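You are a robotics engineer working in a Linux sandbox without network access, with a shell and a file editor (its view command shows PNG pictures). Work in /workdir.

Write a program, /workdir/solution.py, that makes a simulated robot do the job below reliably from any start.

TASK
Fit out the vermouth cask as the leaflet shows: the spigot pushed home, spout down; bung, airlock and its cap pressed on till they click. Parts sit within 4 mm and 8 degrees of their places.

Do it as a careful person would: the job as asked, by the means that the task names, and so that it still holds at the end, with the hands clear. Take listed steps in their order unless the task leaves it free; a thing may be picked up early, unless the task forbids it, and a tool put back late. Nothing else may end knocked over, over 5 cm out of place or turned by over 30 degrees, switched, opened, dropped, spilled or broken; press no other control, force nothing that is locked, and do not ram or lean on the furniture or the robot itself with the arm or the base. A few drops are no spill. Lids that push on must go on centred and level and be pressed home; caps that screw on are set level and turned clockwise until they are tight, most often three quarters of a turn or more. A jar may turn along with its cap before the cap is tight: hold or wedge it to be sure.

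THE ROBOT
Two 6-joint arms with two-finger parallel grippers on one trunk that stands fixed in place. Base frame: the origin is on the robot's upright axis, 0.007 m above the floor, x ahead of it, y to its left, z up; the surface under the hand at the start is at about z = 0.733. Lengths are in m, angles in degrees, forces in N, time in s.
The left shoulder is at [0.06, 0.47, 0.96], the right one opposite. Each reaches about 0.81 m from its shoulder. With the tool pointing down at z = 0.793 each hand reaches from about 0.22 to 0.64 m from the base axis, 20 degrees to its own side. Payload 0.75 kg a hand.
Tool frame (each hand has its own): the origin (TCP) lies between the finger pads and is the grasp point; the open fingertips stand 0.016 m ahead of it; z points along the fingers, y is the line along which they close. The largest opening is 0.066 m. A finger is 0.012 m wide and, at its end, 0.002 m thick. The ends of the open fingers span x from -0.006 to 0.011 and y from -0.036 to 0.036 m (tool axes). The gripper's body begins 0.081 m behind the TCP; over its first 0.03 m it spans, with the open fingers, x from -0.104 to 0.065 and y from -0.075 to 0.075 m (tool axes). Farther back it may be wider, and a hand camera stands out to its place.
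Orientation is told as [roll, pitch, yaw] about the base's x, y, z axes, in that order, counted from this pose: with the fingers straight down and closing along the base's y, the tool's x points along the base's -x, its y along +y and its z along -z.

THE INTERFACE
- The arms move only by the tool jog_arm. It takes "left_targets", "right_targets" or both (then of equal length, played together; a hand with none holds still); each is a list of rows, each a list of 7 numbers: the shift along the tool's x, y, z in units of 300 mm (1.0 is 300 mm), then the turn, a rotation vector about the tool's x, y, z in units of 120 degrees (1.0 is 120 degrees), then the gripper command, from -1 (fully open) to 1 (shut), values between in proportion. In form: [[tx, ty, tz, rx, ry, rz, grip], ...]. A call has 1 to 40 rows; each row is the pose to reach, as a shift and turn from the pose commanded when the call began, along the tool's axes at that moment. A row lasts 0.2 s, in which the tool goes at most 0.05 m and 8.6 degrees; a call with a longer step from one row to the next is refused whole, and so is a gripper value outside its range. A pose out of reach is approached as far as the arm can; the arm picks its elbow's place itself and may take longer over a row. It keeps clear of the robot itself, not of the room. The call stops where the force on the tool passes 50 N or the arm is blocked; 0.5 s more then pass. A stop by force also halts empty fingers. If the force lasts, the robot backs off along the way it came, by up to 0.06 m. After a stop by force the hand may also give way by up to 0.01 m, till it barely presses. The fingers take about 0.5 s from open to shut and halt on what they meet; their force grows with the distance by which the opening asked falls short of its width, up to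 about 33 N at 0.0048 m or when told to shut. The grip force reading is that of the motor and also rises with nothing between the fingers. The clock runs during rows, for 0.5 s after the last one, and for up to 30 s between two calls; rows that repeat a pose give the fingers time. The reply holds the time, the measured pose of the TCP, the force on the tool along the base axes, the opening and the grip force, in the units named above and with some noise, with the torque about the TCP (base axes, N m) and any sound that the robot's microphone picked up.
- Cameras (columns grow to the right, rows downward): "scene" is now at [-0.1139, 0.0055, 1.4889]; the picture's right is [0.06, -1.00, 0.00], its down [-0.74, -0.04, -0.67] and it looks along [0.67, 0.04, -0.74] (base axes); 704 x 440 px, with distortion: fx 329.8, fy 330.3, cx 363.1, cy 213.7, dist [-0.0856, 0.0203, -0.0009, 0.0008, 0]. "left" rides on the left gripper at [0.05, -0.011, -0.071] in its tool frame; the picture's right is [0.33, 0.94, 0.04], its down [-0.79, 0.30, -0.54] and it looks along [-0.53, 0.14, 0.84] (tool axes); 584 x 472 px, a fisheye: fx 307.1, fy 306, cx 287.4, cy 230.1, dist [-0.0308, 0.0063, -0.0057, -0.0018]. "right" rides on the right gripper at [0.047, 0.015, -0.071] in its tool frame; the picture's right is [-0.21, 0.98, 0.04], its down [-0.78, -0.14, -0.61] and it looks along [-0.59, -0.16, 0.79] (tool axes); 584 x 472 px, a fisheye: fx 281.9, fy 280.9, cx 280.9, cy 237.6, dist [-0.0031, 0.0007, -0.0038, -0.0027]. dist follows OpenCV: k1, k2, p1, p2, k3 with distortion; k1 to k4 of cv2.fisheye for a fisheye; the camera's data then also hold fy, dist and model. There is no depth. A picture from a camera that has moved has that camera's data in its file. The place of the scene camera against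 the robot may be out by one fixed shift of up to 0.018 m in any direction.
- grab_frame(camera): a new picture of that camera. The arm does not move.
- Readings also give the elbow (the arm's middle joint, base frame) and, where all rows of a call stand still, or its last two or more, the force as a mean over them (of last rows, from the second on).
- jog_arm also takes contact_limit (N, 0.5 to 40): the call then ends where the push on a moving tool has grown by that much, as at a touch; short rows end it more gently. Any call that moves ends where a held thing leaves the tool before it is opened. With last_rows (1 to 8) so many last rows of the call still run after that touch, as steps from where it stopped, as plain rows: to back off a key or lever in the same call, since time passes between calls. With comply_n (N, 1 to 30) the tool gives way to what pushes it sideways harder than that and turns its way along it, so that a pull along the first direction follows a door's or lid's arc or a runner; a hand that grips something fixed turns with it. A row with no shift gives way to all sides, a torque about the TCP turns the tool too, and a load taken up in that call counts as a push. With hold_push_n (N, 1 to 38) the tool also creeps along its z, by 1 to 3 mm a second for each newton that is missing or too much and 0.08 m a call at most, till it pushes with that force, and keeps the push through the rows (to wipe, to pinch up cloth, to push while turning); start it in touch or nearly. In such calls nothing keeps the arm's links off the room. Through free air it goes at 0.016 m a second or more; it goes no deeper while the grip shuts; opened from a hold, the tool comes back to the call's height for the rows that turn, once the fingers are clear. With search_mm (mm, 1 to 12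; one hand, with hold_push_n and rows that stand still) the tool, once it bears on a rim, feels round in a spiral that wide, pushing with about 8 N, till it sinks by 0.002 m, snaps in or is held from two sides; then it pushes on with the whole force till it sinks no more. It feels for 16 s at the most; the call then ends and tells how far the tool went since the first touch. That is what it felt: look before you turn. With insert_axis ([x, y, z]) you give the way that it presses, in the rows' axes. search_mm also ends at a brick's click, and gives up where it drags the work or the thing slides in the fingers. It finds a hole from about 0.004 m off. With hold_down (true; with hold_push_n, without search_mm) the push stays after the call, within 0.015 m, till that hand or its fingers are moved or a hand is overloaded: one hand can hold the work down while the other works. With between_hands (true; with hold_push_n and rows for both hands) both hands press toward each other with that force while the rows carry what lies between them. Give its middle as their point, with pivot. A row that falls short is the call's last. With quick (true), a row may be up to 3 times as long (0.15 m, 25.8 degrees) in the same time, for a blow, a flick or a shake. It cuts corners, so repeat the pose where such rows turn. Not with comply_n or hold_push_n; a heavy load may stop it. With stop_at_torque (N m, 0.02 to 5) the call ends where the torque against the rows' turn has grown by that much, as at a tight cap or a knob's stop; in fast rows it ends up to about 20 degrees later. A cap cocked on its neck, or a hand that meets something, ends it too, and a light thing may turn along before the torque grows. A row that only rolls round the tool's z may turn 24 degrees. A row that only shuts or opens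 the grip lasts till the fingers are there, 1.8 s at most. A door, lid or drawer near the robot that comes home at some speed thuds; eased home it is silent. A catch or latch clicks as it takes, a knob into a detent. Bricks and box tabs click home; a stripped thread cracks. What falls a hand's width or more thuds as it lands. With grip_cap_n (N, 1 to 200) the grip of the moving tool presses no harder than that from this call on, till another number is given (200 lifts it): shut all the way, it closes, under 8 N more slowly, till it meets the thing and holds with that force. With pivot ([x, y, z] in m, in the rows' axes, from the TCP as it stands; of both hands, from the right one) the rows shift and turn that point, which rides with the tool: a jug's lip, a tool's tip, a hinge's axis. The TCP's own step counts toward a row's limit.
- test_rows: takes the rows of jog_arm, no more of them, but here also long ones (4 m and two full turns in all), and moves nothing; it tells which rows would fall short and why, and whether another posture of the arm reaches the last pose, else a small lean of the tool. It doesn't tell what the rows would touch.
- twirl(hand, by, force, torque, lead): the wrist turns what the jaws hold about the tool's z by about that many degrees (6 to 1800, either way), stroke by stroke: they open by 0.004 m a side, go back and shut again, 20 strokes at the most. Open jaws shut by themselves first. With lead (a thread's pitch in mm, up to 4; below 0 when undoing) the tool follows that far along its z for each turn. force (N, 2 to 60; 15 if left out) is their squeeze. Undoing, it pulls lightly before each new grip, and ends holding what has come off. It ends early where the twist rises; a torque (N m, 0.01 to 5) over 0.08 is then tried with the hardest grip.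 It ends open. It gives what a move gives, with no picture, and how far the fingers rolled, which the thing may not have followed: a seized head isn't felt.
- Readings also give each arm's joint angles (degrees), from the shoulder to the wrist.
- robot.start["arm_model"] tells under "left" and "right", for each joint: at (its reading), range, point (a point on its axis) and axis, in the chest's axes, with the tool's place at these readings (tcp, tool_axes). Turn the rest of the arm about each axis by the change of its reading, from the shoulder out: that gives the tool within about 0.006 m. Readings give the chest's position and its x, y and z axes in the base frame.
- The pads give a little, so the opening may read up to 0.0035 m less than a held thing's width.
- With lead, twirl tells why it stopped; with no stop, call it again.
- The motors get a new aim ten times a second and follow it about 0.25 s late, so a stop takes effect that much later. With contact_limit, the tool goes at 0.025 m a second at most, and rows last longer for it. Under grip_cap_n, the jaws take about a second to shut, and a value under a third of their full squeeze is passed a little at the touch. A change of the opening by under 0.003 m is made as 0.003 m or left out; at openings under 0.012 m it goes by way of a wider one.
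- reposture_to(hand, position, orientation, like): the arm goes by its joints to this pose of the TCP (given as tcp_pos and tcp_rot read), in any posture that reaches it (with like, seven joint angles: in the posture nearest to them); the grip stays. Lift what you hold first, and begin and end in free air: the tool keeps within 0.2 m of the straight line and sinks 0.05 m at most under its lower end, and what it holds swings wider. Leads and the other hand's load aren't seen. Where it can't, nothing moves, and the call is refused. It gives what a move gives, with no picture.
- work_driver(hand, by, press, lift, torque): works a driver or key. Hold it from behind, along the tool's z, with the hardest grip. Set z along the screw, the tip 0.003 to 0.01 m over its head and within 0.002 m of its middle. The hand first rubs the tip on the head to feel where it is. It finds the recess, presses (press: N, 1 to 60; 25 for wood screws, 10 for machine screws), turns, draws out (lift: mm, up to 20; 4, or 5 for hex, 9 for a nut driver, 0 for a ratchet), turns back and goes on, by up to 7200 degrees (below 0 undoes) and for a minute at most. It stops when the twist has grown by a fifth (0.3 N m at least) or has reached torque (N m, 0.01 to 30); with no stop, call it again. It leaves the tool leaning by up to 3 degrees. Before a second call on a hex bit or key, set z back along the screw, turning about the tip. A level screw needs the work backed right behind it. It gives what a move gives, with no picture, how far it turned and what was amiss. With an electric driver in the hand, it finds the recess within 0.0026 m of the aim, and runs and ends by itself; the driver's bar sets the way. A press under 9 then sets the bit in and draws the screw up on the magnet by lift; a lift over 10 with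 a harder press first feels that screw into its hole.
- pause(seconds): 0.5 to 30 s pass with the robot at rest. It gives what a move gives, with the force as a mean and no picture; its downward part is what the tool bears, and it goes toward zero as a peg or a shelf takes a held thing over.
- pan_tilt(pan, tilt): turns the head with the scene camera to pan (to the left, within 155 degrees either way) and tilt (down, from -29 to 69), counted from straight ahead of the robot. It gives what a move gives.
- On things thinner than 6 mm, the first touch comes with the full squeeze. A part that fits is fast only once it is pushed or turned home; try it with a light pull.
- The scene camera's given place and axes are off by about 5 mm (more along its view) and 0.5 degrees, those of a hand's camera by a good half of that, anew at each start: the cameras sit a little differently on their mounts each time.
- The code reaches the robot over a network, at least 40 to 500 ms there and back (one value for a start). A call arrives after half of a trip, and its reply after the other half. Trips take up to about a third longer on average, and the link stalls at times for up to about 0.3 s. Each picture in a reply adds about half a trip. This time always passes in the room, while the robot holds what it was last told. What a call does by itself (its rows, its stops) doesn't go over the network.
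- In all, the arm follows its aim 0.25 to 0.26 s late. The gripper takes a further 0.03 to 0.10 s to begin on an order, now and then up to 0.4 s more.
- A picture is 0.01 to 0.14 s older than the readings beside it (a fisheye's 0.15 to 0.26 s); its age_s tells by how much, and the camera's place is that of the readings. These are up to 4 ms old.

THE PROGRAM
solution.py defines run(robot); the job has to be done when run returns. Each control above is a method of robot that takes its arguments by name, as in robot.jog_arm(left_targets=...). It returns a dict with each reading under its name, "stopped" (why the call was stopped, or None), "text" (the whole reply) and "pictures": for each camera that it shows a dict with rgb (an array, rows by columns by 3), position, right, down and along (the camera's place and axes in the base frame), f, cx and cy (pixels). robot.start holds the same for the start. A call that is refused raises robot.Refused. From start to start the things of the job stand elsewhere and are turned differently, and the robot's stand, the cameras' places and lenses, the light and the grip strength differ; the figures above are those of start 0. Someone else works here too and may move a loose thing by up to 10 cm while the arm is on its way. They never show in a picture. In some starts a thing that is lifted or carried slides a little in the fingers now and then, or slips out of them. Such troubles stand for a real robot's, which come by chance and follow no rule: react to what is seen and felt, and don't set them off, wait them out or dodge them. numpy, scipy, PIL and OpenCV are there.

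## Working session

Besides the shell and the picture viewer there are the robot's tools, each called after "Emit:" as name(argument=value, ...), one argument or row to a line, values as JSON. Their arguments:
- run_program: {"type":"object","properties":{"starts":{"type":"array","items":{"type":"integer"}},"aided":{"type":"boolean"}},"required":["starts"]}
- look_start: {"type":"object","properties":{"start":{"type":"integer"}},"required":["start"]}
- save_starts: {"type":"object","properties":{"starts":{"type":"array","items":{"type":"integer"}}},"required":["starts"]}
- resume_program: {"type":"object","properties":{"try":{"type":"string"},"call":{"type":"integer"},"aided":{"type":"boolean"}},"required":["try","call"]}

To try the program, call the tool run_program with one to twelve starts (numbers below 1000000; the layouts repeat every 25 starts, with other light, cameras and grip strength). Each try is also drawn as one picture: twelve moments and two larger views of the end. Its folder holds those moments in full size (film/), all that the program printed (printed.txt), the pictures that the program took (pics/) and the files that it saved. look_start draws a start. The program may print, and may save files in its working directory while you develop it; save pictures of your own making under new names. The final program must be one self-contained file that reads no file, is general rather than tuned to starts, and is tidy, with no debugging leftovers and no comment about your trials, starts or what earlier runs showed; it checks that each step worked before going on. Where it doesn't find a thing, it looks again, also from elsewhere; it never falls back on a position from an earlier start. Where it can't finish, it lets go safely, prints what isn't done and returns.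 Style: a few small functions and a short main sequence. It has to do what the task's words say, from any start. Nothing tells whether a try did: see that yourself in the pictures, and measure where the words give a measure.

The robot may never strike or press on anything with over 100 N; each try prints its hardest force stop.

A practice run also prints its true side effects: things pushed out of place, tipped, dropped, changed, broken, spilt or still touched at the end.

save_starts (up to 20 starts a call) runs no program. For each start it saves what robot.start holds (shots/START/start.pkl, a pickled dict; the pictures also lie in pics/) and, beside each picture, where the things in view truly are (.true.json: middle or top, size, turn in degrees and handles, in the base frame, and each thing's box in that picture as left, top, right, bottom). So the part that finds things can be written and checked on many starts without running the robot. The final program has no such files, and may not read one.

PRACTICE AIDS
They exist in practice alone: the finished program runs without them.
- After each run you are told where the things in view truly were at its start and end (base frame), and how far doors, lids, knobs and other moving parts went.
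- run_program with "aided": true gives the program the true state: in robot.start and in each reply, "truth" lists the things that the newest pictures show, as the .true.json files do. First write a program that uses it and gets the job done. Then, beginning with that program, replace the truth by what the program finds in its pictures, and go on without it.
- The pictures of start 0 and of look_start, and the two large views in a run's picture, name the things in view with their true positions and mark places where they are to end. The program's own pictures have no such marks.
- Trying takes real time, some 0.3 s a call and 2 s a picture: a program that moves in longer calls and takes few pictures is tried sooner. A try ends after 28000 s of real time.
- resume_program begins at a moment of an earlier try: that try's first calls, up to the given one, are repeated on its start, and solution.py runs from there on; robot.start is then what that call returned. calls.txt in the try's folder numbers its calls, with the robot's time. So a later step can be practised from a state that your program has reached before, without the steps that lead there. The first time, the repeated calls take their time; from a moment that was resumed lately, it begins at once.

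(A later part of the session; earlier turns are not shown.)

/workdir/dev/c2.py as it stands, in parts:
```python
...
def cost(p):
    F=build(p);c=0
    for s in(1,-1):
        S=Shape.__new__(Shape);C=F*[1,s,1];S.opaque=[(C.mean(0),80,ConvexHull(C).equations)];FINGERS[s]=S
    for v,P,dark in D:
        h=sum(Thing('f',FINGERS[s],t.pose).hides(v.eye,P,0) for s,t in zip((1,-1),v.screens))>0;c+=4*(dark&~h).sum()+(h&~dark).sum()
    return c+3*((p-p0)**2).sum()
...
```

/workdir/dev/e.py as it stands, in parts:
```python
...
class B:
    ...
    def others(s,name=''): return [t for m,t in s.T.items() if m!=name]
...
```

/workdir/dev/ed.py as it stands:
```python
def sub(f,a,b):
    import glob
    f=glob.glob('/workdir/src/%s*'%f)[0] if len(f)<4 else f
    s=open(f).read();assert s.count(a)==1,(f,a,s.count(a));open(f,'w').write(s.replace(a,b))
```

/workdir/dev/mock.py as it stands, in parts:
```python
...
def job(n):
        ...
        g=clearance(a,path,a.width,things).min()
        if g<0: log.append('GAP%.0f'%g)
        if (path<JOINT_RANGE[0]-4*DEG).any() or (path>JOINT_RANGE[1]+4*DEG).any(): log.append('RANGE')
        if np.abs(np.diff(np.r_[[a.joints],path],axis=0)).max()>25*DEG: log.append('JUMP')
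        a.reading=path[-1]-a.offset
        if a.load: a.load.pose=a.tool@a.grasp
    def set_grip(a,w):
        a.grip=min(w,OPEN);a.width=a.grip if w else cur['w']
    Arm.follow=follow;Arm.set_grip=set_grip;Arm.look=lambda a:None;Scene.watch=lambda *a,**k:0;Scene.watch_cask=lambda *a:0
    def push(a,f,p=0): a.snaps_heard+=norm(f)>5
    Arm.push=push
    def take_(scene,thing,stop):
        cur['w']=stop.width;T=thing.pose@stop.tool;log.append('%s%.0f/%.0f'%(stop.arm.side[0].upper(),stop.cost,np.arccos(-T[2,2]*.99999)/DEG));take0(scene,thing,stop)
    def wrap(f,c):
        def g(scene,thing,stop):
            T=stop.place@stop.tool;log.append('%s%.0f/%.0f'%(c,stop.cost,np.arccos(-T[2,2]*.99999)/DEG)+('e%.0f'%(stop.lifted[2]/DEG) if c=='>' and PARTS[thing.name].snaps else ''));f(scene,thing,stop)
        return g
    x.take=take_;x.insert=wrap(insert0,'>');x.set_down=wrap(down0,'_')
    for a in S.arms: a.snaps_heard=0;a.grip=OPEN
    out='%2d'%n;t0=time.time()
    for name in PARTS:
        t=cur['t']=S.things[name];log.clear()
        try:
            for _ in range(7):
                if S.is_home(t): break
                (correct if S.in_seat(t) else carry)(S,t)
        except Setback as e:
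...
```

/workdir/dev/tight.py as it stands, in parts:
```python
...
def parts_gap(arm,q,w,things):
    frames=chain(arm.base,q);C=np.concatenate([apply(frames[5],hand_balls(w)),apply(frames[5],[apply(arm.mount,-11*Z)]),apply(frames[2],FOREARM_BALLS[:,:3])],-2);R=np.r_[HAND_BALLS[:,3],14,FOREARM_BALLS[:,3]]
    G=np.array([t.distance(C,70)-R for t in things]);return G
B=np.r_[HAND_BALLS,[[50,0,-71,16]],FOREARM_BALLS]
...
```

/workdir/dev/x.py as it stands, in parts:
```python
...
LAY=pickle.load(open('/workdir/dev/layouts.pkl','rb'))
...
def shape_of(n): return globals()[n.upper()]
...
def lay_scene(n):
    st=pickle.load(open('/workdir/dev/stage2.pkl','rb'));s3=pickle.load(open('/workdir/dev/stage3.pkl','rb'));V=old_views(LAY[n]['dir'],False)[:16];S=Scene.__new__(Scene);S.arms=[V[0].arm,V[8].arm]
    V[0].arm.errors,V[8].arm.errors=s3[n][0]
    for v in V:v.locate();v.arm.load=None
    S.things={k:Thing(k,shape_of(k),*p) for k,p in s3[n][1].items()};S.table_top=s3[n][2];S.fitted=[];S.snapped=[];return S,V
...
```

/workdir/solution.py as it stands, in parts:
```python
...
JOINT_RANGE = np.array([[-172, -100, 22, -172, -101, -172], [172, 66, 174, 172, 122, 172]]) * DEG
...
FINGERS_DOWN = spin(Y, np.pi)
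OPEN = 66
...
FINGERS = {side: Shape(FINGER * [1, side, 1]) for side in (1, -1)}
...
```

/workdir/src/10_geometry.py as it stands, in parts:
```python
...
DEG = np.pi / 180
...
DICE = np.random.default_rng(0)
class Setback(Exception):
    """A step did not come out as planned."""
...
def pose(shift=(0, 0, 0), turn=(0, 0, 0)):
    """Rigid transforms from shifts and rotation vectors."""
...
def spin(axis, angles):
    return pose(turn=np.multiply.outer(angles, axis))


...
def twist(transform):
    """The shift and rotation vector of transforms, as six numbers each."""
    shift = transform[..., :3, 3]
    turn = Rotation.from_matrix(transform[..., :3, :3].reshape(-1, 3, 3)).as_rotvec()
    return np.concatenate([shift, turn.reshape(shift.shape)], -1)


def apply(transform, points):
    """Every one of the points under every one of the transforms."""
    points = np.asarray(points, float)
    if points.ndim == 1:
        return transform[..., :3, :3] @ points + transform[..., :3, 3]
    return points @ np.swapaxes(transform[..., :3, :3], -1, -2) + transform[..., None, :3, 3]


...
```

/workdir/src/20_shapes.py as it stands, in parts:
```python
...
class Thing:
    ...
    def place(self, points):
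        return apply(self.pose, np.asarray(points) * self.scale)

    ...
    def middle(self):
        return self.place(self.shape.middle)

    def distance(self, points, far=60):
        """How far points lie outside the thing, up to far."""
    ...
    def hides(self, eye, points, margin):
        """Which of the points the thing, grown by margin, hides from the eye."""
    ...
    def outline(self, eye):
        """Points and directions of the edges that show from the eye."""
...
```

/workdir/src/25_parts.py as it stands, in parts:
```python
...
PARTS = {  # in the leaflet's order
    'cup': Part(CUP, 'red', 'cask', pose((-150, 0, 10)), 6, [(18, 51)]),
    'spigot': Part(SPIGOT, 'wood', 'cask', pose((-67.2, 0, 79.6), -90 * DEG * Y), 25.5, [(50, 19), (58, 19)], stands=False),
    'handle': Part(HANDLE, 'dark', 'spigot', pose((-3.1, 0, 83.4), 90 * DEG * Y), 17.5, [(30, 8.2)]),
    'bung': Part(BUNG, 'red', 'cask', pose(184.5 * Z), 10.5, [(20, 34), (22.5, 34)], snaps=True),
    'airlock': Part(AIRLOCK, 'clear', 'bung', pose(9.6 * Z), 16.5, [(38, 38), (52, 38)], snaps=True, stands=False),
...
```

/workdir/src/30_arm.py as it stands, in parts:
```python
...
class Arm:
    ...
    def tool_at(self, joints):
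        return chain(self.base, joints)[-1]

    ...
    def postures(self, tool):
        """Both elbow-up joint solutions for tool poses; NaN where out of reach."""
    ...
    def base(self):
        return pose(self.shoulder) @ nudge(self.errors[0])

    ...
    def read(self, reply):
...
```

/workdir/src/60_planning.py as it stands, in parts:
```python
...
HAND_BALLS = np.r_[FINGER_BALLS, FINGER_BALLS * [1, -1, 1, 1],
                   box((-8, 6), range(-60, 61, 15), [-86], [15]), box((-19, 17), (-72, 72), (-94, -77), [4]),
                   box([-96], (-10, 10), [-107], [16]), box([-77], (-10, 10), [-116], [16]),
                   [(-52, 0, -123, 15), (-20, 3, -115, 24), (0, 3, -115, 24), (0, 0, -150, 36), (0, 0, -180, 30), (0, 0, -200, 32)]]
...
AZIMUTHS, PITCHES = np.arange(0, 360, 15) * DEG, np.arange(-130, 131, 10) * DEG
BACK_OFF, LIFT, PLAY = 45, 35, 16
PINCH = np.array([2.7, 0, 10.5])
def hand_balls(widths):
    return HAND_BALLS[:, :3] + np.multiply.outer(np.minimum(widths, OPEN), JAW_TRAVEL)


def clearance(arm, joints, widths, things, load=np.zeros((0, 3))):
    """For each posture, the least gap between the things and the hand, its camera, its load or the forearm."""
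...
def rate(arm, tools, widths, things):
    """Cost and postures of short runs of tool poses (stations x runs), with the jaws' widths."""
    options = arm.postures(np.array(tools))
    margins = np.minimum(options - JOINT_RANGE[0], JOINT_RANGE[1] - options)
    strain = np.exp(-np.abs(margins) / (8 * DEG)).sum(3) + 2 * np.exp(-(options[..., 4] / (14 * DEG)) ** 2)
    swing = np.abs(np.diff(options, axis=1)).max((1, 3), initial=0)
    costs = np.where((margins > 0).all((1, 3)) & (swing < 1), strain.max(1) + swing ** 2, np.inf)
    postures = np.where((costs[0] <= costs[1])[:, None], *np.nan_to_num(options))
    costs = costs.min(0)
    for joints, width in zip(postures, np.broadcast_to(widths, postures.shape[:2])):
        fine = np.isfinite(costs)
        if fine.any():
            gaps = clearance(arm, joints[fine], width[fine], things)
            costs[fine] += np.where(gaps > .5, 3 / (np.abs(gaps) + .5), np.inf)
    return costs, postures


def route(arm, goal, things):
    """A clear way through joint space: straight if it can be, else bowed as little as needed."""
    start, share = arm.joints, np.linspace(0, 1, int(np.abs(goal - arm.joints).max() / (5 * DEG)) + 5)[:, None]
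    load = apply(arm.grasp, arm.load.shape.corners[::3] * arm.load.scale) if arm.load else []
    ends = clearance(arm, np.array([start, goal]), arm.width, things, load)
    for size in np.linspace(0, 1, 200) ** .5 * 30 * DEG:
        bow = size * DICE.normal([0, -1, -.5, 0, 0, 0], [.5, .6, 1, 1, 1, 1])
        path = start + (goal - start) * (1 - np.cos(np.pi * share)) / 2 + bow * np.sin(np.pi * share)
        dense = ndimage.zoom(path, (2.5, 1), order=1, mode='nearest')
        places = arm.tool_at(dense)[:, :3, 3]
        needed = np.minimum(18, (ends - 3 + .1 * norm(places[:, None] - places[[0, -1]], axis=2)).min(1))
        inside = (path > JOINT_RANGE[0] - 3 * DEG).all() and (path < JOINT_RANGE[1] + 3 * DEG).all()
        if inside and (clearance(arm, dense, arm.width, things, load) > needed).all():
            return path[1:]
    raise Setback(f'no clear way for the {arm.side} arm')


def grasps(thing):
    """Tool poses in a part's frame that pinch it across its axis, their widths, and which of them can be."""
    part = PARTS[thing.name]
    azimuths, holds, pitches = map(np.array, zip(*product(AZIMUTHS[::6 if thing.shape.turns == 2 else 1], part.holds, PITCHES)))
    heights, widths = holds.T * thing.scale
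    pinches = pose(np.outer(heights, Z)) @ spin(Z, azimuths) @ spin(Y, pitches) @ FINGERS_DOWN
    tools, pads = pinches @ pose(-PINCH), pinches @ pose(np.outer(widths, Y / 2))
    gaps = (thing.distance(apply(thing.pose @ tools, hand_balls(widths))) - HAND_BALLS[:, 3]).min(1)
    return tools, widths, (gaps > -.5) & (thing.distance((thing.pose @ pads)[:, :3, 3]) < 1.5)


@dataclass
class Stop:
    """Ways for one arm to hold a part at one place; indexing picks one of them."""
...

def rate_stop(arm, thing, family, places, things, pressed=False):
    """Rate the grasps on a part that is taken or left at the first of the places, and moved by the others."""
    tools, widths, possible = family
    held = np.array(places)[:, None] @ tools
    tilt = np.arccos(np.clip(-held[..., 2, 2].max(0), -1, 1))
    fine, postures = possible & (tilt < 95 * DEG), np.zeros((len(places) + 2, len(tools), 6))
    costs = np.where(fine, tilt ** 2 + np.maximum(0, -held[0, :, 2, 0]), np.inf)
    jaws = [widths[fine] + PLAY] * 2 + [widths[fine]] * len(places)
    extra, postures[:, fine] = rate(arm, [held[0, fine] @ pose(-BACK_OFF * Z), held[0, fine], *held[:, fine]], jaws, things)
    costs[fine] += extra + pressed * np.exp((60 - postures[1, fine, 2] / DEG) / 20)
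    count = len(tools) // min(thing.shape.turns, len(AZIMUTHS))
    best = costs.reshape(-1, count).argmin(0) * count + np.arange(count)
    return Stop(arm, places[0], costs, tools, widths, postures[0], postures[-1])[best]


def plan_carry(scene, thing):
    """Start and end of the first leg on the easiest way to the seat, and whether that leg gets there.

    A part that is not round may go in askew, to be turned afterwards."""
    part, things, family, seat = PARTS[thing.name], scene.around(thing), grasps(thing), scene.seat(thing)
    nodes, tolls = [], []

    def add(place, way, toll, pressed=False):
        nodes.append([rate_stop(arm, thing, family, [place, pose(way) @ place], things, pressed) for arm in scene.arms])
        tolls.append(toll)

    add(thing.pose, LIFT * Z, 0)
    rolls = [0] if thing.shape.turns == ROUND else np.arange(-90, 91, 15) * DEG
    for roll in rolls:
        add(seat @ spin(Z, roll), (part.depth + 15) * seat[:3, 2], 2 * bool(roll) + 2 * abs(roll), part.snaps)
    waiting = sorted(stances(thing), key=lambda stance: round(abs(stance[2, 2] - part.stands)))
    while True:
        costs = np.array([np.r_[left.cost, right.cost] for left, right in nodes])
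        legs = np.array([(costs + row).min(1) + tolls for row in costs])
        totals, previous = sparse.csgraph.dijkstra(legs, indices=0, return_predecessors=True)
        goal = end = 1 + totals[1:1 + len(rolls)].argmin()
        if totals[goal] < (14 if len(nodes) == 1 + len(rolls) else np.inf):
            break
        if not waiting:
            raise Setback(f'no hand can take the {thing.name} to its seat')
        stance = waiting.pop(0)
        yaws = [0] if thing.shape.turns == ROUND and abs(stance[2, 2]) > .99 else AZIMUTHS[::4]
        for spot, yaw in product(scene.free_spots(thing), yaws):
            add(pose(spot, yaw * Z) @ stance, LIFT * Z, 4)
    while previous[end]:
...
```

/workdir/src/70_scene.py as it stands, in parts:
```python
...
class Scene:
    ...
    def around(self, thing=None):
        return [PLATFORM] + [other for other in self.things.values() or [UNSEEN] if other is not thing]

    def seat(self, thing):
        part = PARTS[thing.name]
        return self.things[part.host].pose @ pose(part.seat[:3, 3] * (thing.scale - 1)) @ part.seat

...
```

```bash
cd /workdir/dev; cat > t.py <<'E'
exec(open('tight.py').read().split('for n,name')[0])
S,V=lay_scene(23);t=S.things['airlock'];tools,widths,ok=grasps(t)[:3];things=S.around(t);arm=S.arms[1]
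print(t.pose[:3,2],t.scale,t.pose[:3,3],S.things['table'].pose[2,3],arm.base[:3,3],twist(arm.base)[3:]/DEG)
T=t.pose@tools[ok];W=widths[ok];Q=arm.postures(T)[0];fine=np.isfinite(Q).all(1);G=parts_gap(arm,Q[fine],W[fine]+16,things);tilt=np.arccos(-T[fine][:,2,2])/DEG;roll=np.arcsin(T[fine][:,2,1])/DEG
for i in np.argsort(np.abs(roll))[:60:4]:
    g=G[:,i].min(1);print((Q[fine][i]/DEG).round(),tilt[i].round(),roll[i].round(),[(things[k].name,round(g[k])) for k in np.argsort(g)[:2]],apply(tools[ok][fine][i],PINCH)[2].round())
E
python3 t.py
```

```text
[-0.7  0.7 -0. ] 0.9566312584434093 [ 659.4 -104.9  762.5] 744.9580560700479 [  56.2 -470.3  960.2] [-0.2  0.   0.3]
[ 39.  72.  30. -24.  51. -78.] 34.0 -29.0 [('cask', -30), ('table', -1)] 36.0
[ 37.  69.  34. -10.  48. -88.] 30.0 -29.0 [('cask', -23), ('table', -1)] 50.0
[  32.   72.   26.   13.   54. -107.] 29.0 -29.0 [('table', -1), ('cask', 11)] 50.0
[  34.   70.   31.    6.   51. -101.] 29.0 -29.0 [('cask', -1), ('table', -1)] 50.0
[ 44.  79.  17. -35.  61. -70.] 40.0 -29.0 [('cask', -38), ('table', -2)] 50.0
[37. 69. 34. -9. 48. 91.] 30.0 29.0 [('table', -1), ('cask', 4)] 50.0
[30. 76. 19. 13. 59. 72.] 29.0 29.0 [('table', -1), ('block', 13)] 36.0
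[32. 72. 27.  7. 53. 77.] 29.0 29.0 [('table', -1), ('block', 11)] 36.0
[32. 73. 24. 13. 56. 73.] 29.0 29.0 [('table', -1), ('block', 12)] 50.0
[31. 67. 40. 17. 42. 68.] 34.0 34.0 [('table', -3), ('block', 7)] 50.0
[ 45.  80.  21. -50.  59. 124.] 50.0 34.0 [('cask', -9), ('table', -3)] 36.0
[ 45.  74.  31. -47.  54. 125.] 47.0 34.0 [('cask', -14), ('table', -3)] 50.0
[ 37.  65.  44. -19.  38. 101.] 36.0 34.0 [('table', -3), ('cask', 10)] 36.0
[ 35.  65.  44. -10.  37.  91.] 35.0 34.0 [('table', -3), ('block', 9)] 36.0
[ 46.  81.  19. -50.  61. 124.] 50.0 34.0 [('cask', -15), ('table', -3)] 50.0
```

```bash
cd /workdir/dev; cat > t.py <<'E'
from x import *
M=[]
for n in sorted(LAY):
    S,V=lay_scene(n);M.append([a.mount for a in S.arms])
M=np.array(M);print(M[:,:,:3,3].reshape(-1,3).round().astype(int).T)
for name,h,w,az in [('handle',30,8.2,90),('handle',30,33.6,0),('float',49,9,0),('float',27,25,0),('bung',22.5,34,0),('cap',22,31.6,0)]:
  for m in (M[0,0],M[8,0],M[12,0],M[12,1]):
    out=[]
    for p in range(-60,61,20):
        T=pose(h*Z)@spin(Z,az*DEG)@spin(Y,p*DEG)@FINGERS_DOWN@pose(-PINCH);t=Thing(name,shape_of(name),inv(T));eye=m[:3,3];F=[Thing('f',s,pose(k*w/2*Y)) for k,s in FINGERS.items()]
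        vis=lambda P:~np.any([f.hides(eye,P,1.5) for f in F],0)
        P=t.outline(eye)[0];out.append('%3d %.2f %.2f'%(vis(P).sum(),vis(t.place(t.shape.inside)).mean(),vis(t.place(t.shape.edges[0])).mean()))
    print('%-6s %2.0f'%(name,w),eye.round().astype(int),*out,sep='|')
E
python3 t.py
```

```text
[[ 50  46  48  52  55  57  52  58  57  49  56  50  52  54  50  53  53  56  48  58  54  53  54  50  52  47  55  55  44  45  42  43  58  52  43  51  50  49  54  58  48  51  51  53  49  51  57  43]
 [-13  15  -7  18 -18   9  -9  19  -7  19 -17  20 -11   8  -7  18 -18   6 -16  16 -15  11 -10  20 -10  14 -13  17 -16   9 -14   8 -13  12 -17  18 -16   7 -13   9 -11  12 -11  10 -22  19 -11  16]
 [-75 -71 -71 -76 -77 -76 -76 -76 -73 -73 -79 -72 -68 -69 -77 -75 -69 -72 -73 -75 -71 -70 -72 -70 -77 -71 -73 -70 -69 -70 -67 -69 -74 -72 -71 -68 -73 -73 -79 -74 -65 -70 -70 -70 -73 -75 -68 -68]]
handle  8|[ 50 -13 -75]| 66 0.67 0.70| 65 0.62 0.68| 47 0.59 0.64| 29 0.51 0.54| 19 0.42 0.41| 21 0.41 0.38| 19 0.40 0.33
handle  8|[ 53 -18 -69]| 72 0.57 0.66| 64 0.55 0.64| 41 0.53 0.60| 29 0.46 0.51| 18 0.35 0.35| 17 0.29 0.26| 20 0.27 0.26
handle  8|[ 52 -10 -77]| 70 0.79 0.75| 65 0.77 0.74| 51 0.73 0.71| 31 0.67 0.62| 21 0.62 0.51| 25 0.63 0.51| 22 0.63 0.52
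handle  8|[ 47  14 -71]| 66 0.66 0.68| 64 0.64 0.67| 44 0.59 0.62| 27 0.52 0.51| 18 0.42 0.37| 19 0.36 0.33| 18 0.35 0.30
handle 34|[ 50 -13 -75]| 84 0.96 0.86| 76 0.95 0.85| 68 0.95 0.85| 59 0.96 0.84| 50 0.96 0.85| 52 0.96 0.85| 63 0.96 0.86
handle 34|[ 53 -18 -69]| 95 0.96 0.86| 79 0.95 0.85| 73 0.95 0.85| 61 0.96 0.84| 49 0.96 0.85| 52 0.96 0.85| 60 0.96 0.86
handle 34|[ 52 -10 -77]| 84 0.96 0.86| 76 0.95 0.85| 69 0.95 0.85| 60 0.96 0.84| 51 0.96 0.85| 52 0.96 0.85| 63 0.96 0.86
handle 34|[ 47  14 -71]| 84 0.96 0.86| 76 0.95 0.85| 70 0.95 0.85| 59 0.96 0.84| 50 0.96 0.85| 52 0.96 0.85| 62 0.96 0.86
float   9|[ 50 -13 -75]|100 0.99 0.90|113 0.99 0.89|100 0.97 0.78| 84 0.82 0.60| 62 0.40 0.39| 31 0.22 0.20| 22 0.16 0.21
float   9|[ 53 -18 -69]|100 0.99 0.89|110 0.99 0.88| 97 0.96 0.78| 86 0.85 0.62| 62 0.42 0.39| 15 0.08 0.14| 10 0.03 0.08
float   9|[ 52 -10 -77]|102 1.00 0.91|116 0.99 0.90|103 0.97 0.81| 88 0.83 0.66| 73 0.45 0.46| 48 0.36 0.31| 37 0.40 0.35
float   9|[ 47  14 -71]|100 0.99 0.89|113 0.99 0.89| 99 0.96 0.78| 84 0.80 0.60| 59 0.36 0.37| 23 0.17 0.19| 19 0.12 0.18
float  25|[ 50 -13 -75]| 96 0.99 0.94|111 0.99 0.94|112 0.98 0.93|113 0.98 0.90|105 0.97 0.88|108 0.97 0.89|108 0.98 0.90
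float  25|[ 53 -18 -69]| 94 0.99 0.93|110 0.98 0.92|114 0.97 0.91|110 0.96 0.90|101 0.94 0.86|100 0.93 0.85|100 0.92 0.85
float  25|[ 52 -10 -77]| 96 0.99 0.94|111 0.99 0.94|112 0.99 0.93|111 0.98 0.91|106 0.97 0.90|109 0.97 0.90|108 0.98 0.91
float  25|[ 47  14 -71]| 96 0.99 0.94|111 0.99 0.94|112 0.98 0.93|112 0.98 0.90|103 0.98 0.88|106 0.98 0.89|108 0.98 0.90
bung   34|[ 50 -13 -75]| 74 0.99 0.93|113 0.99 0.91|108 0.99 0.91|100 0.99 0.90| 86 0.99 0.90| 91 0.99 0.90| 99 0.99 0.90
bung   34|[ 53 -18 -69]| 65 0.99 0.93|115 0.99 0.92|110 0.99 0.91| 98 0.99 0.91| 90 0.99 0.90| 86 0.99 0.90| 95 0.99 0.90
bung   34|[ 52 -10 -77]| 63 0.99 0.93|113 0.99 0.91|106 0.99 0.91|100 0.99 0.90| 92 0.98 0.90| 92 0.99 0.90| 98 0.99 0.90
bung   34|[ 47  14 -71]| 74 0.99 0.93|113 0.99 0.92|107 0.98 0.91| 98 0.98 0.90| 86 0.99 0.90| 89 0.99 0.90| 98 0.99 0.90
cap    32|[ 50 -13 -75]|110 1.00 0.92|121 0.99 0.88|114 0.96 0.82|107 0.95 0.76| 85 0.92 0.72| 93 0.91 0.70| 91 0.92 0.69
cap    32|[ 53 -18 -69]|107 1.00 0.92|120 0.99 0.88|117 0.97 0.83|107 0.95 0.77| 97 0.92 0.74| 81 0.91 0.71| 89 0.91 0.68
cap    32|[ 52 -10 -77]|110 1.00 0.92|119 0.99 0.88|113 0.97 0.82|108 0.95 0.76| 90 0.92 0.73| 85 0.91 0.70| 92 0.91 0.69
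cap    32|[ 47  14 -71]|110 1.00 0.92|119 0.99 0.88|116 0.96 0.82|107 0.94 0.76| 86 0.92 0.73| 93 0.91 0.70| 91 0.92 0.70
```

```bash
cd /workdir/dev; python3 - <<'E'
from ed import sub
s=open('/workdir/src/60_planning.py').read()
a=s.index('def grasps(thing):');b=s.index('@dataclass\nclass Stop')
sub('60',s[a:b],'''def grasps(thing, turn=0, lean=0, shallow=0):
    """Tool poses in a part's frame that pinch it across its axis, with their widths and costs.

    The fingers hide a thin hold from the camera, unless the hand leans that way."""
    ways = [(azimuth + turn * (thing.shape.turns != 2), height, width, pitch + lean)
            for azimuth in AZIMUTHS[::6 if thing.shape.turns == 2 else 1]
            for (height, width), pitch in product(np.multiply(PARTS[thing.name].holds, thing.scale), PITCHES)]
    azimuths, heights, widths, pitches = np.transpose(ways)
    pinches = pose(np.outer(heights, Z)) @ spin(Z, azimuths) @ spin(Y, pitches) @ FINGERS_DOWN
    tools, pads = pinches @ pose(-PINCH - shallow * Z), pinches @ pose(np.outer(widths, Y / 2))
    gaps = (thing.distance(apply(thing.pose @ tools, hand_balls(widths))) - HAND_BALLS[:, 3]).min(1)
    possible = (gaps > -.5) & (thing.distance((thing.pose @ pads)[:, :3, 3]) < 1.5)
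    return tools, widths, np.where(possible, (widths < 12) * np.exp(.3 + pitches / (25 * DEG)) + shallow / 4, np.inf)


''')
sub('60',"tools, widths, possible = family","tools, widths, costs = family")
sub('60',"fine, postures = possible & (tilt","fine, postures = np.isfinite(costs) & (tilt")
sub('60',"np.where(fine, tilt ** 2 +","np.where(fine, costs + tilt ** 2 +")
sub('60','''def plan_carry(scene, thing):''','''def ease_of_taking(scene, thing, tries=30):
    """The least cost of taking a loose part, and the grasps for it; in a tight spot, odd ones are tried too."""
    options, places = [], [thing.pose, pose(LIFT * Z) @ thing.pose]
    while len(options) < tries and all(cost > 6 for cost, _ in options):
        family = grasps(thing, *DICE.uniform(0, [15 * DEG, 10 * DEG, 6]) * bool(options))
        options.append((min(rate_stop(arm, thing, family, places, scene.around(thing)).cost.min() for arm in scene.arms), family))
    return min(options, key=lambda option: option[0])


def plan_carry(scene, thing):''')
sub('60',"scene.around(thing), grasps(thing), scene.seat(thing)","scene.around(thing), ease_of_taking(scene, thing)[1], scene.seat(thing)")
sub('25',"[(30, 8.2)]","[(30, 8.2), (31, 33.6)]")
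E
time python3 mock.py | sort | cut -c1-330
```

```text
 0 | cup L1/20 >2/20 | spi L2/19 >1/20 L5/75 L1/33 | han L0/10 >1/10 | bun R1/40 >2/40e73 | air R1/21 >2/70e89 | flo R2/30 >5/30 | cap R1/40 >2/40e64 6s
 1 | cup R1/10 >2/10 | spi L3/12 >3/61 | han L0/0 >1/0 | bun R1/30 >2/30e68 | air R1/8 >3/90e103 | flo R2/30 >5/30 | cap L1/30 >2/30e56 6s
 2 | cup R1/10 >2/10 | spi L2/15 >3/75 | han R1/20 >1/20 | bun L1/10 >2/10e73 | air R1/21 >2/70e77 | flo R2/50 >5/50 | cap L1/20 >2/20e75 7s
 3 | cup L1/10 >1/10 | spi L1/9 >2/61 L2/36 | han L1/0 >1/0 | bun R1/0 _1/0 L1/20 >2/20e74 | air R3/24 >5/90e48 | flo L2/10 >4/10 | cap L2/40 >2/40e86 8s
 4 | cup R1/10 _1/10 L1/10 >2/10 | spi L2/9 >1/18 L4/46 | han R1/30 >1/30 L2/10 | bun R1/40 >3/40e54 | air R1/13 >3/80e86 | flo L2/10 >4/10 | cap L1/20 >1/20e84 8s
 5 | cup L1/10 >2/10 | spi L1/9 >1/18 L4/48 | han R1/20 >1/20 | bun R1/40 >3/40e56 | air R2/21 >2/70e80 | flo L2/0 >4/0 | cap L2/40 >2/40e99 6s
 6 | cup L1/10 >1/10 | spi L2/9 >2/31 L3/33 | han R1/20 >1/20 | bun R1/40 >4/40e49 | air R2/28 >2/70e74 | flo R2/50 >4/50 | cap L1/20 >2/20e69 6s
 7 | cup L1/10 >2/10 | spi L1/9 >2/31 L3/18 | han R2/20 >2/20 | bun R1/40 >3/40e53 | air R2/22 >2/70e79 | flo R2/50 >4/50 | cap L2/30 >1/30e87 6s
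 8 | cup L1/10 >1/10 | spi L1/9 >2/46 L2/20 | han L2/20 >2/20 | bun R1/0 _1/0 L1/10 >1/10e80 | air R3/41 _1/41 L2/31 >2/60e114 | flo L2/20 >3/20 | cap R1/0 _1/0 L1/20 >1/20e78 19s
 9 | cup L1/10 >1/10 | spi L1/22 >1/48 | han R2/40 >3/40 | bun L1/20 >2/20e75 | air L1/9 >3/90e110 | flo L1/20 >4/20 | cap R7/60 >6/60e33 7s
10 | cup L1/10 >1/10 | spi L1/9 >1/18 L4/61 | han R1/40 >2/40 | bun L1/30 >2/30e64 | air R1/7 >4/90e66 | flo L2/30 >4/30 | cap R6/60 GAP-5 GAP-2 >6/60e37 6s
12 | cup L1/10 >1/10 | spi L2/15 >4/75 | han R0/0 >1/0 | bun R1/40 >2/40e66 | air R2/25 >3/80e95 | flo R2/40 >4/40 | cap R1/40 >3/40e55 8s
13 | cup L1/10 >1/10 | spi L2/9 >2/46 L2/18 | han R3/40 >3/40 | bun L1/20 >2/20e80 | air R1/7 >5/90e51 | flo FAIL no hand can take the float to its seat | cap L1/20 >2/20e69 15s
14 | cup L1/10 >1/10 | spi L1/19 >2/62 L1/36 | han R0/0 _1/0 L3/30 >2/30 | bun R1/20 >2/20e67 | air R4/25 >3/80e115 | flo R2/40 >5/40 | cap R1/30 >2/30e70 6s
15 | cup L1/10 >1/10 | spi L2/9 >1/31 L3/33 | han L1/40 >1/40 | bun R1/0 _1/0 L1/10 >2/10e85 | air L1/13 >2/80e132 | flo R2/40 _1/40 L2/10 >4/10 | cap L2/30 >1/30e97 12s
17 | cup L1/10 >1/10 | spi L1/9 >1/18 L3/41 L1/25 | han R0/10 >1/10 | bun R1/40 >3/40e51 | air L1/8 >3/90e114 | flo R2/50 >4/50 | cap R2/50 >3/50e54 7s
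18 | cup L1/10 >1/10 | spi L2/17 >2/61 L2/41 | han R0/0 >1/0 | bun R1/30 >2/30e67 | air R2/31 >2/60e90 | flo R2/30 >4/30 | cap R1/40 >2/40e69 6s
20 | cup R1/10 FAIL no clear way for the right arm | spi L2/15 >3/75 | han R1/10 >1/10 | bun R1/40 >2/40e63 | air R1/12 >3/80e92 | flo R2/40 >4/40 | cap L1/30 >2/30e66 7s
21 | cup L1/10 >2/10 | spi L1/1 >2/45 L2/10 | han R2/30 >3/30 | bun L1/10 >1/10e90 | air R1/12 >3/80e64 | flo R2/60 >5/60 | cap FAIL no hand can take the cap to its seat 14s
22 | cup R1/30 >2/30 | spi L2/19 >2/62 | han R2/30 >3/30 | bun R4/60 >5/60e44 | air R1/7 >4/90e64 | flo L2/30 >4/30 | cap L1/40 >2/40e70 6s
23 | cup R1/20 >2/20 | spi L1/9 >1/18 L7/61 | han R1/20 >1/20 | bun R1/40 >4/40e45 | air R5/30 >4/81e79 | flo R2/50 >5/50 | cap L1/40 >2/40e68 6s
24 | cup L1/10 >2/10 | spi L5/24 >2/62 L2/36 | han R1/20 >2/20 | bun R3/30 >4/30e47 | air R1/21 >2/70e83 | flo R2/40 >5/40 | cap R1/40 >3/40e53 6smultiprocessing.pool.RemoteTraceback: 
"""
Traceback (most recent call last):
  File "/workdir/src/80_skills.py", line 91, in carry
    (insert if arrives else set_down)(scene, thing, end)
    ~~~~~~~~~~~~~~~~~~~~~~~~~~~~~~~~~^^^^^^^^^^^^^^^^^^^
  File "/workdir/dev/mock.py", line 24, in g
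    T=stop.place@stop.tool;log.append('%s%.0f/%.0f'%(c,stop.cost,np.arccos(-T[2,2]*.99999)/DEG)+('e%.0f'%(stop.lifted[2]/DEG) if c=='>' and PARTS[thing.name].snaps else ''));f(scene,thing,stop)
                                                                                                                                                                              ~^^^^^^^^^^^^^^^^^^
  File "/workdir/src/80_skills.py", line 51, in insert
    scene.travel(arm, stop.lifted)
    ~~~~~~~~~~~~^^^^^^^^^^^^^^^^^^
  File "/workdir/src/70_scene.py", line 62, in travel
    arm.follow(route(arm, posture, self.around(arm.load)))
               ~~~~~^^^^^^^^^^^^^^^^^^^^^^^^^^^^^^^^^^^^^
  File "/workdir/src/60_planning.py", line 61, in route
    raise Setback(f'no clear way for the {arm.side} arm')
x.Setback: no clear way for the left arm

During handling of the above exception, another exception occurred:

Traceback (most recent call last):
  File "/workdir/dev/mock.py", line 34, in job
    (correct if S.in_seat(t) else carry)(S,t)
    ~~~~~~~~~~~~~~~~~~~~~~~~~~~~~~~~~~~~^^^^^
  File "/workdir/src/80_skills.py", line 94, in carry
    arm.reset_aim()
    ~~~~~~~~~~~~~^^
  File "/workdir/src/30_arm.py", line 127, in reset_aim
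    self.read(self.robot.reposture_to(hand=self.side, position=(tool[:3, 3] / 1e3).tolist(),
              ^^^^^^^^^^
AttributeError: 'Arm' object has no attribute 'robot'
"""

The above exception was the direct cause of the following exception:

Traceback (most recent call last):
  File "/workdir/dev/mock.py", line 41, in <module>
    if __name__=='__main__': Pool(2).map(job,[int(a) for a in sys.argv[1:]] or sorted(LAY),1)
                             ~~~~~~~~~~~^^^^^^^^^^^^^^^^^^^^^^^^^^^^^^^^^^^^^^^^^^^^^^^^^^^^^
AttributeError: 'Arm' object has no attribute 'robot'

real	1m36.750s
user	3m6.769s
sys	0m0.975s
```

```bash
cd /workdir/dev; sed -i 's/Arm.follow=follow;/Arm.follow=follow;Arm.reset_aim=lambda a:0;/' mock.py; cat > t.py <<'E'
import mock,x
from x import *
exec(open('tight.py').read().split('for n,name')[0].split('\n',3)[3])
r0=x.route
def why(arm,Q,things):
    G=parts_gap(arm,Q,arm.width,things)
    for i in range(len(Q)):
        g=G[:,i];a,b=np.unravel_index(g.argmin(),g.shape);print('   ',(Q[i]/DEG).round(),arm.tool_at(Q[i])[:3,3].round(),g.min().round(),things[a].name,B[b].round())
def r(arm,goal,things):
    try: return r0(arm,goal,things)
    except Setback: why(arm,np.linspace(arm.joints,goal,8),things);raise
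x.route=r
c0=x.clearance
def c(a,p,w,th):
    g=c0(a,p,w,th)
    if g.min()<0: print('gap');why(a,p,th)
    return g
mock.clearance=c
for n in(20,11,10): mock.job(n)
E
python3 t.py | cut -c1-330
```

```text
    [  46.   22.  143.  150.   40. -175.] [ 282. -141.  806.] 3.0 platform [ 17.  72. -94.   4.]
    [  47.   22.  139.  127.   41. -162.] [ 246. -114.  814.] 1.0 platform [ 14.  16. -62.  15.]
    [  47.   22.  135.  103.   42. -148.] [ 213. -109.  814.] -18.0 platform [ 14.  16. -45.  15.]
    [  48.   22.  131.   80.   42. -134.] [ 193. -121.  808.] -26.0 platform [  2.   9. -10.   7.]
    [  48.   21.  127.   57.   43. -120.] [ 193. -145.  797.] -24.0 platform [  2.  15. -29.  12.]
    [  49.   21.  123.   33.   44. -106.] [ 216. -173.  789.] -5.0 platform [ -9.  16. -45.  15.]
    [ 50.  21. 119.  10.  45. -92.] [ 260. -196.  790.] 20.0 cup [10. -3.  3.  2.]
    [ 50.  21. 115. -14.  45. -78.] [ 320. -209.  806.] 29.0 cup [-0.  1. 16.  1.]
20 | cup R1/10 FAIL no clear way for the right arm | spi L2/15 >3/75 | han R1/10 >1/10 | bun R1/40 >2/40e63 | air R1/12 >3/80e92 | flo R2/40 >4/40 | cap L1/30 >2/30e66 6s
    [-21.  26. 111. 155. -42. -22.] [414. 280. 794.] 22.0 cask [ 17.  72. -77.   4.]
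    [-27.  29. 105. 134. -23. -31.] [491. 193. 821.] -24.0 cask [ -9.  16. -45.  15.]
    [-34.  33.  98. 114.  -3. -40.] [548. 141. 857.] -27.0 cask [ -9. -16. -62.  15.]
    [-40.  36.  91.  94.  17. -49.] [573. 121. 879.] -26.0 cask [ -8. -60. -86.  15.]
    [-47.  40.  84.  73.  37. -58.] [558. 117. 875.] -19.0 cask [ 50.   0. -71.  16.]
    [-53.  43.  77.  53.  57. -67.] [500. 114. 851.] -30.0 cask [ 14.  16. -62.  15.]
    [-60.  46.  70.  33.  77. -76.] [403. 101. 826.] -28.0 cask [ -9.  16. -62.  15.]
    [-66.  50.  63.  12.  96. -84.] [282.  83. 824.] 26.0 cask [ -96.   10. -107.   16.]
11 | cup L1/10 >1/10 | spi L3/17 >2/31 _3/17 FAIL no clear way for the left arm | han R1/20 >1/20 | bun R2/50 >4/50e46 | air L6/18 _1/18 L2/31 >2/60e112 | flo L2/10 >4/10 | cap R3/60 >4/60e49 14s
gap
    [  11.   60.   64.   76.   52. -111.] [ 642. -206.  789.] -0.0 block [ 50.   0. -71.  16.]
    [  12.   62.   62.   76.   51. -111.] [ 644. -198.  784.] -5.0 block [ 50.   0. -71.  16.]
gap
    [  12.   63.   60.   76.   51. -110.] [ 647. -191.  780.] -2.0 block [ 50.   0. -71.  16.]
    [  13.   64.   58.   76.   50. -109.] [ 649. -184.  776.] 2.0 block [ 50.   0. -71.  16.]
    [  14.   66.   56.   75.   50. -108.] [ 651. -177.  772.] 2.0 table [ 50.   0. -71.  16.]
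10 | cup L1/10 >1/10 | spi L1/9 >1/18 L4/61 | han R1/40 >2/40 | bun L1/30 >2/30e64 | air R1/7 >4/90e66 | flo L2/30 >4/30 | cap R6/60 GAP-5 GAP-2 >6/60e37 5s
```

```bash
cd /workdir/dev; python3 - <<'E'
from ed import sub
s=open('/workdir/src/60_planning.py').read()
a=s.index('def route(');b=s.index('def grasps(')
sub('60',s[a:b],'''def arch(arm, ends, shifts):
    """A smooth way between two postures, drawn towards the places that lie so far off their own."""
    options = np.nan_to_num(arm.postures(pose(shifts) @ arm.tool_at(ends)) - ends)
    pulls = np.clip(ends + options[norm(options, axis=2).argmin(0), [0, 1]].clip(-1, 1), *JOINT_RANGE)
    knots = np.array([ends[0], *pulls.repeat(2, 0), ends[1]])[:, None]
    share = np.linspace(0, 1, int(np.abs(np.diff(knots, axis=0)).sum(0).max() / (5 * DEG)) + 5)[:, None]
    while len(knots) > 1:
        knots = knots[:-1] + np.diff(knots, axis=0) * (share - .1 * np.sin(2 * np.pi * share))
    return knots[0]


def route(arm, goal, things):
    """A clear way through joint space: straight if it can be, else arched as little as needed."""
    ends = np.array([arm.joints, goal])
    load = apply(arm.grasp, arm.load.shape.corners[::3] * arm.load.scale) if arm.load else []
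    room = clearance(arm, ends, arm.width, things, load)
    for height in np.linspace(0, 1, 400) ** .7 * 350:
        path = arch(arm, ends, height * DICE.normal(Z, .4, (2, 3)))
        dense = ndimage.zoom(path, (2.5, 1), order=1, mode='nearest')
        places = arm.tool_at(dense)[:, :3, 3]
        needed = np.minimum(18, (room - 3 + .1 * norm(places[:, None] - places[[0, -1]], axis=2)).min(1))
        if (clearance(arm, dense, arm.width, things, load) > needed).all():
            return path[1:]
    raise Setback(f'no clear way for the {arm.side} arm')


''')
a=s.index('def rate_stop(');b=s.index('def ease_of_taking')
sub('60',s[a:b],'''def rate_stop(arm, thing, family, places, things, pressed=False):
    """Rate the grasps on a part that is taken or left at the first of the places, and moved by the others."""
    tools, widths, costs = family
    held = np.array(places)[:, None] @ tools
    tilt = np.arccos(np.clip(-held[..., 2, 2].max(0), -1, 1))
    fine, postures = np.isfinite(costs) & (tilt < 95 * DEG), np.zeros((len(places) + 3, len(tools), 6))
    costs = np.where(fine, costs + tilt ** 2 + np.maximum(0, -held[0, :, 2, 0]), np.inf)
    approach = [held[0, fine] @ pose(-back * Z) for back in (BACK_OFF, BACK_OFF / 2, 0)]
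    jaws = [widths[fine] + PLAY] * 3 + [widths[fine]] * len(places)
    extra, postures[:, fine] = rate(arm, [*approach, *held[:, fine]], jaws, things)
    costs[fine] += extra + pressed * np.exp((58 - postures[2, fine, 2] / DEG) / 12)
    count = len(tools) // min(thing.shape.turns, len(AZIMUTHS))
    best = costs.reshape(-1, count).argmin(0) * count + np.arange(count)
    return Stop(arm, places[0], costs, tools, widths, postures[0], postures[-1])[best]


def lifting(place, way=LIFT * Z):
    return pose(np.outer([0, .5, 1], way)) @ place


''')
sub('60',"options, places = [], [thing.pose, pose(LIFT * Z) @ thing.pose]","options, places = [], lifting(thing.pose)")
sub('60',"[place, pose(way) @ place]","lifting(place, way)")
sub('60',"np.where(gaps > .5, 3 / (np.abs(gaps) + .5), np.inf)","np.where(gaps > .5, 2.5 / (np.abs(gaps) + .5), np.inf)")
sub('60',"(14 if len(nodes)","(11 if len(nodes)")
sub('/workdir/dev/mock.py',"for a in S.arms: a.snaps_heard=0;a.grip=OPEN","for a in S.arms: a.snaps_heard=0;a.grip=OPEN;a.reading=a.postures(pose((300,400*a.sign,1070))@FINGERS_DOWN)[0]")
E
time python3 mock.py | sort | cut -c1-330
```

```text
 0 | cup L1/20 >2/20 | spi L2/19 >1/20 L5/75 L1/33 | han L1/10 >1/10 | bun R1/40 >2/40e73 | air R2/31 >2/60e83 | flo R2/30 >5/30 | cap R1/40 >2/40e64 10s
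 1 | cup R1/10 >2/10 | spi L3/12 >2/61 | han L1/0 >1/0 | bun R1/30 >2/30e68 | air R1/8 >3/90e103 | flo R2/30 >5/30 | cap L1/30 >2/30e56 8s
 2 | cup R1/10 >3/10 | spi L2/15 >4/75 | han R1/20 >1/20 | bun L1/10 >1/10e73 | air R1/21 >2/70e77 | flo R2/50 >5/50 | cap L1/20 >1/20e73 10s
 3 | cup L1/20 >1/20 | spi L3/17 >3/75 | han L1/0 >1/0 | bun R1/0 _1/0 L1/20 >2/20e74 | air R3/24 >6/90e48 | flo L2/10 >4/10 | cap L2/40 >2/40e86 12s
 4 | cup R1/10 _1/10 L1/10 >2/10 | spi L2/9 >1/18 L4/46 | han R1/30 >1/30 L2/10 | bun R1/40 >3/40e55 | air R1/13 >3/80e86 | flo L2/10 >4/10 | cap L1/20 >1/20e84 11s
 5 | cup L1/10 >2/10 | spi L1/9 >1/18 L4/48 | han R1/20 >1/20 | bun R1/40 >3/40e56 | air R2/31 >2/60e74 | flo L2/10 >4/10 | cap L2/40 >2/40e99 11s
 6 | cup L1/10 >1/10 | spi L2/9 >2/31 L3/25 | han R1/20 >1/20 | bun R1/40 >4/40e49 | air R2/28 >2/70e74 | flo R2/50 >4/50 | cap L1/20 >2/20e69 10s
 7 | cup L1/10 >2/10 | spi L1/9 >2/31 L3/18 | han R2/20 >2/20 | bun R1/40 >3/40e53 | air R2/22 >2/70e79 | flo R2/40 >4/40 | cap L2/30 >1/30e83 11s
 8 | cup L1/10 >1/10 | spi L1/9 >2/46 L2/20 | han L2/20 >2/20 | bun R1/0 _1/0 L1/10 >1/10e79 | air R3/41 _2/41 L2/31 >2/60e114 | flo L2/20 >3/20 | cap R1/0 _1/0 L1/20 >1/20e78 24s
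 9 | cup L1/10 >1/10 | spi L1/8 >2/36 | han R2/40 >3/40 | bun L1/20 >2/20e75 | air L1/9 >3/90e110 | flo L2/20 >4/20 | cap R2/30 _1/30 L1/20 >2/20e63 15s
10 | cup L1/10 >1/10 | spi L1/9 >1/18 L4/61 | han R1/40 >2/40 | bun L1/30 >2/30e64 | air R1/7 >4/90e66 | flo L2/30 >4/30 | cap R1/30 _1/30 L1/40 >2/40e67 14s
11 | cup L1/10 >2/10 | spi L3/17 >2/31 L4/64 | han R1/20 >1/20 | bun R2/50 >5/50e46 | air L8/22 _1/22 L2/31 >2/60e112 | flo L2/20 >4/20 | cap R3/60 >5/60e51 23s
12 | cup L1/10 >1/10 | spi L2/15 >4/75 | han R0/0 >1/0 | bun R1/40 >2/40e66 | air R3/30 >2/70e83 | flo R2/40 >4/40 | cap R1/40 >3/40e55 13s
13 | cup L1/10 >1/10 | spi L2/9 >2/46 L2/18 | han R3/40 >3/40 | bun L1/20 >1/20e80 | air R1/7 >5/90e51 | flo FAIL no hand can take the float to its seat | cap L1/20 >2/20e69 21s
14 | cup L1/10 >1/10 | spi L1/19 >2/62 L1/36 | han R1/0 _1/0 L3/30 >2/30 | bun R1/20 >2/20e67 | air R4/25 >3/80e115 | flo R2/40 >5/40 | cap R1/30 >2/30e70 11s
15 | cup L1/10 >1/10 | spi L2/9 >1/31 L2/33 | han L2/40 >1/40 | bun R1/0 _1/0 L1/0 >1/0e76 | air L1/13 >3/80e123 | flo R2/40 _1/40 L2/10 >4/10 | cap L2/30 >2/30e93 17s
17 | cup L1/10 >1/10 | spi L1/9 >2/18 L2/41 L1/25 | han R1/10 >1/10 | bun R1/40 >3/40e51 | air L2/8 >3/90e105 | flo R2/50 >4/50 | cap R2/50 >3/50e54 13s
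18 | cup L1/10 >1/10 | spi L2/17 >2/61 L2/41 | han R0/0 >1/0 | bun R1/30 >2/30e67 | air R2/31 >2/60e90 | flo R2/30 >4/30 | cap R1/40 >2/40e69 11s
19 | cup L1/10 >2/10 | spi L4/31 _2/31 L1/1 >3/60 _1/1 FAIL no clear way for the left arm | han R1/0 >1/0 | bun R1/30 >2/30e67 | air R1/12 >3/80e99 | flo R2/30 >4/30 | cap R1/40 >2/40e70 18s
20 | cup R1/10 >2/10 | spi L2/15 >3/75 | han R1/10 >1/10 | bun R1/40 >2/40e63 | air R1/12 >3/80e93 | flo R2/40 >4/40 | cap L1/30 >2/30e66 12s
21 | cup L1/10 >2/10 | spi L2/9 >2/46 L2/10 | han R2/30 >3/30 | bun L1/10 >1/10e90 | air R1/12 >3/80e64 | flo R3/60 >5/60 | cap FAIL no hand can take the cap to its seat 21s
22 | cup R1/30 >2/30 | spi L2/19 >2/62 | han R2/30 >3/30 | bun R4/60 >6/60e47 | air R1/7 >4/90e64 | flo L2/30 >4/30 | cap L1/40 >2/40e70 9s
23 | cup R1/20 >2/20 | spi L2/9 >1/18 L6/61 | han R1/20 >1/20 | bun R2/50 >3/50e61 | air R4/30 >4/85e81 | flo R2/50 >5/50 | cap L1/40 >2/40e68 11s
24 | cup L1/10 >2/10 | spi L5/24 >2/62 L2/36 | han R1/20 >2/20 | bun R4/30 >4/30e47 | air R2/31 >2/60e76 | flo R2/40 >5/40 | cap R1/40 >3/40e56 10s
real	2m48.206s
user	5m22.039s
sys	0m1.281s
```

```bash
cd /workdir/dev; sed -i 's/for n in(20,11,10)/for n in map(int,sys.argv[1:])/' t.py; cp t.py why.py; python3 why.py 19 | cut -c1-200; python3 -c "
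from x import *
S,V=lay_scene(19)
for n,t in S.things.items(): print(n,t.middle.round(),end='; ')"
```

```text
    [ -54.   22.  115.   -1.   42. -101.] [274. 168. 795.] 19.0 cask [ 17. -72. -77.   4.]
    [ -55.   23.  117.    3.   31. -101.] [290. 148. 786.] 8.0 cask [ 17. -72. -77.   4.]
    [ -56.   24.  119.    7.   19. -102.] [299. 126. 782.] -2.0 cask [ 17. -72. -77.   4.]
    [ -57.   25.  120.   12.    8. -102.] [302. 102. 783.] -6.0 cask [ 17. -72. -77.   4.]
    [ -58.   26.  122.   16.   -4. -102.] [296.  77. 787.] -11.0 cask [  2. -17. -35.  13.]
    [ -60.   27.  124.   21.  -15. -103.] [282.  54. 796.] -4.0 cask [-17. -10. -33.   7.]
    [ -61.   28.  126.   25.  -27. -103.] [261.  34. 807.] 15.0 cup [ 6.  1. 16.  1.]
    [ -62.   29.  127.   30.  -38. -103.] [233.  18. 822.] 17.0 platform [ 14.  16. -62.  15.]
19 | cup L1/10 >2/10 | spi L4/31 _2/31 L1/1 >3/60 _1/1 FAIL no clear way for the left arm | han R1/0 >1/0 | bun R1/30 >2/30e67 | air R1/12 >3/80e99 | flo R2/30 >4/30 | cap R1/40 >2/40e70 18s
cask [349.  25. 835.]; leaflet [580. 306. 879.]; table [500.   0. 713.]; block [ 476. -165.  747.]; rest [375. 274. 757.]; cup [249. 199. 749.]; spigot [450. 143. 751.]; handle [ 284. -141.  757.]; bung [ 329. -190.  750.]; airlock [ 314. -254.  756.]; float [348. -84. 762.]; cap [ 463. -305.  749.]; 
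```

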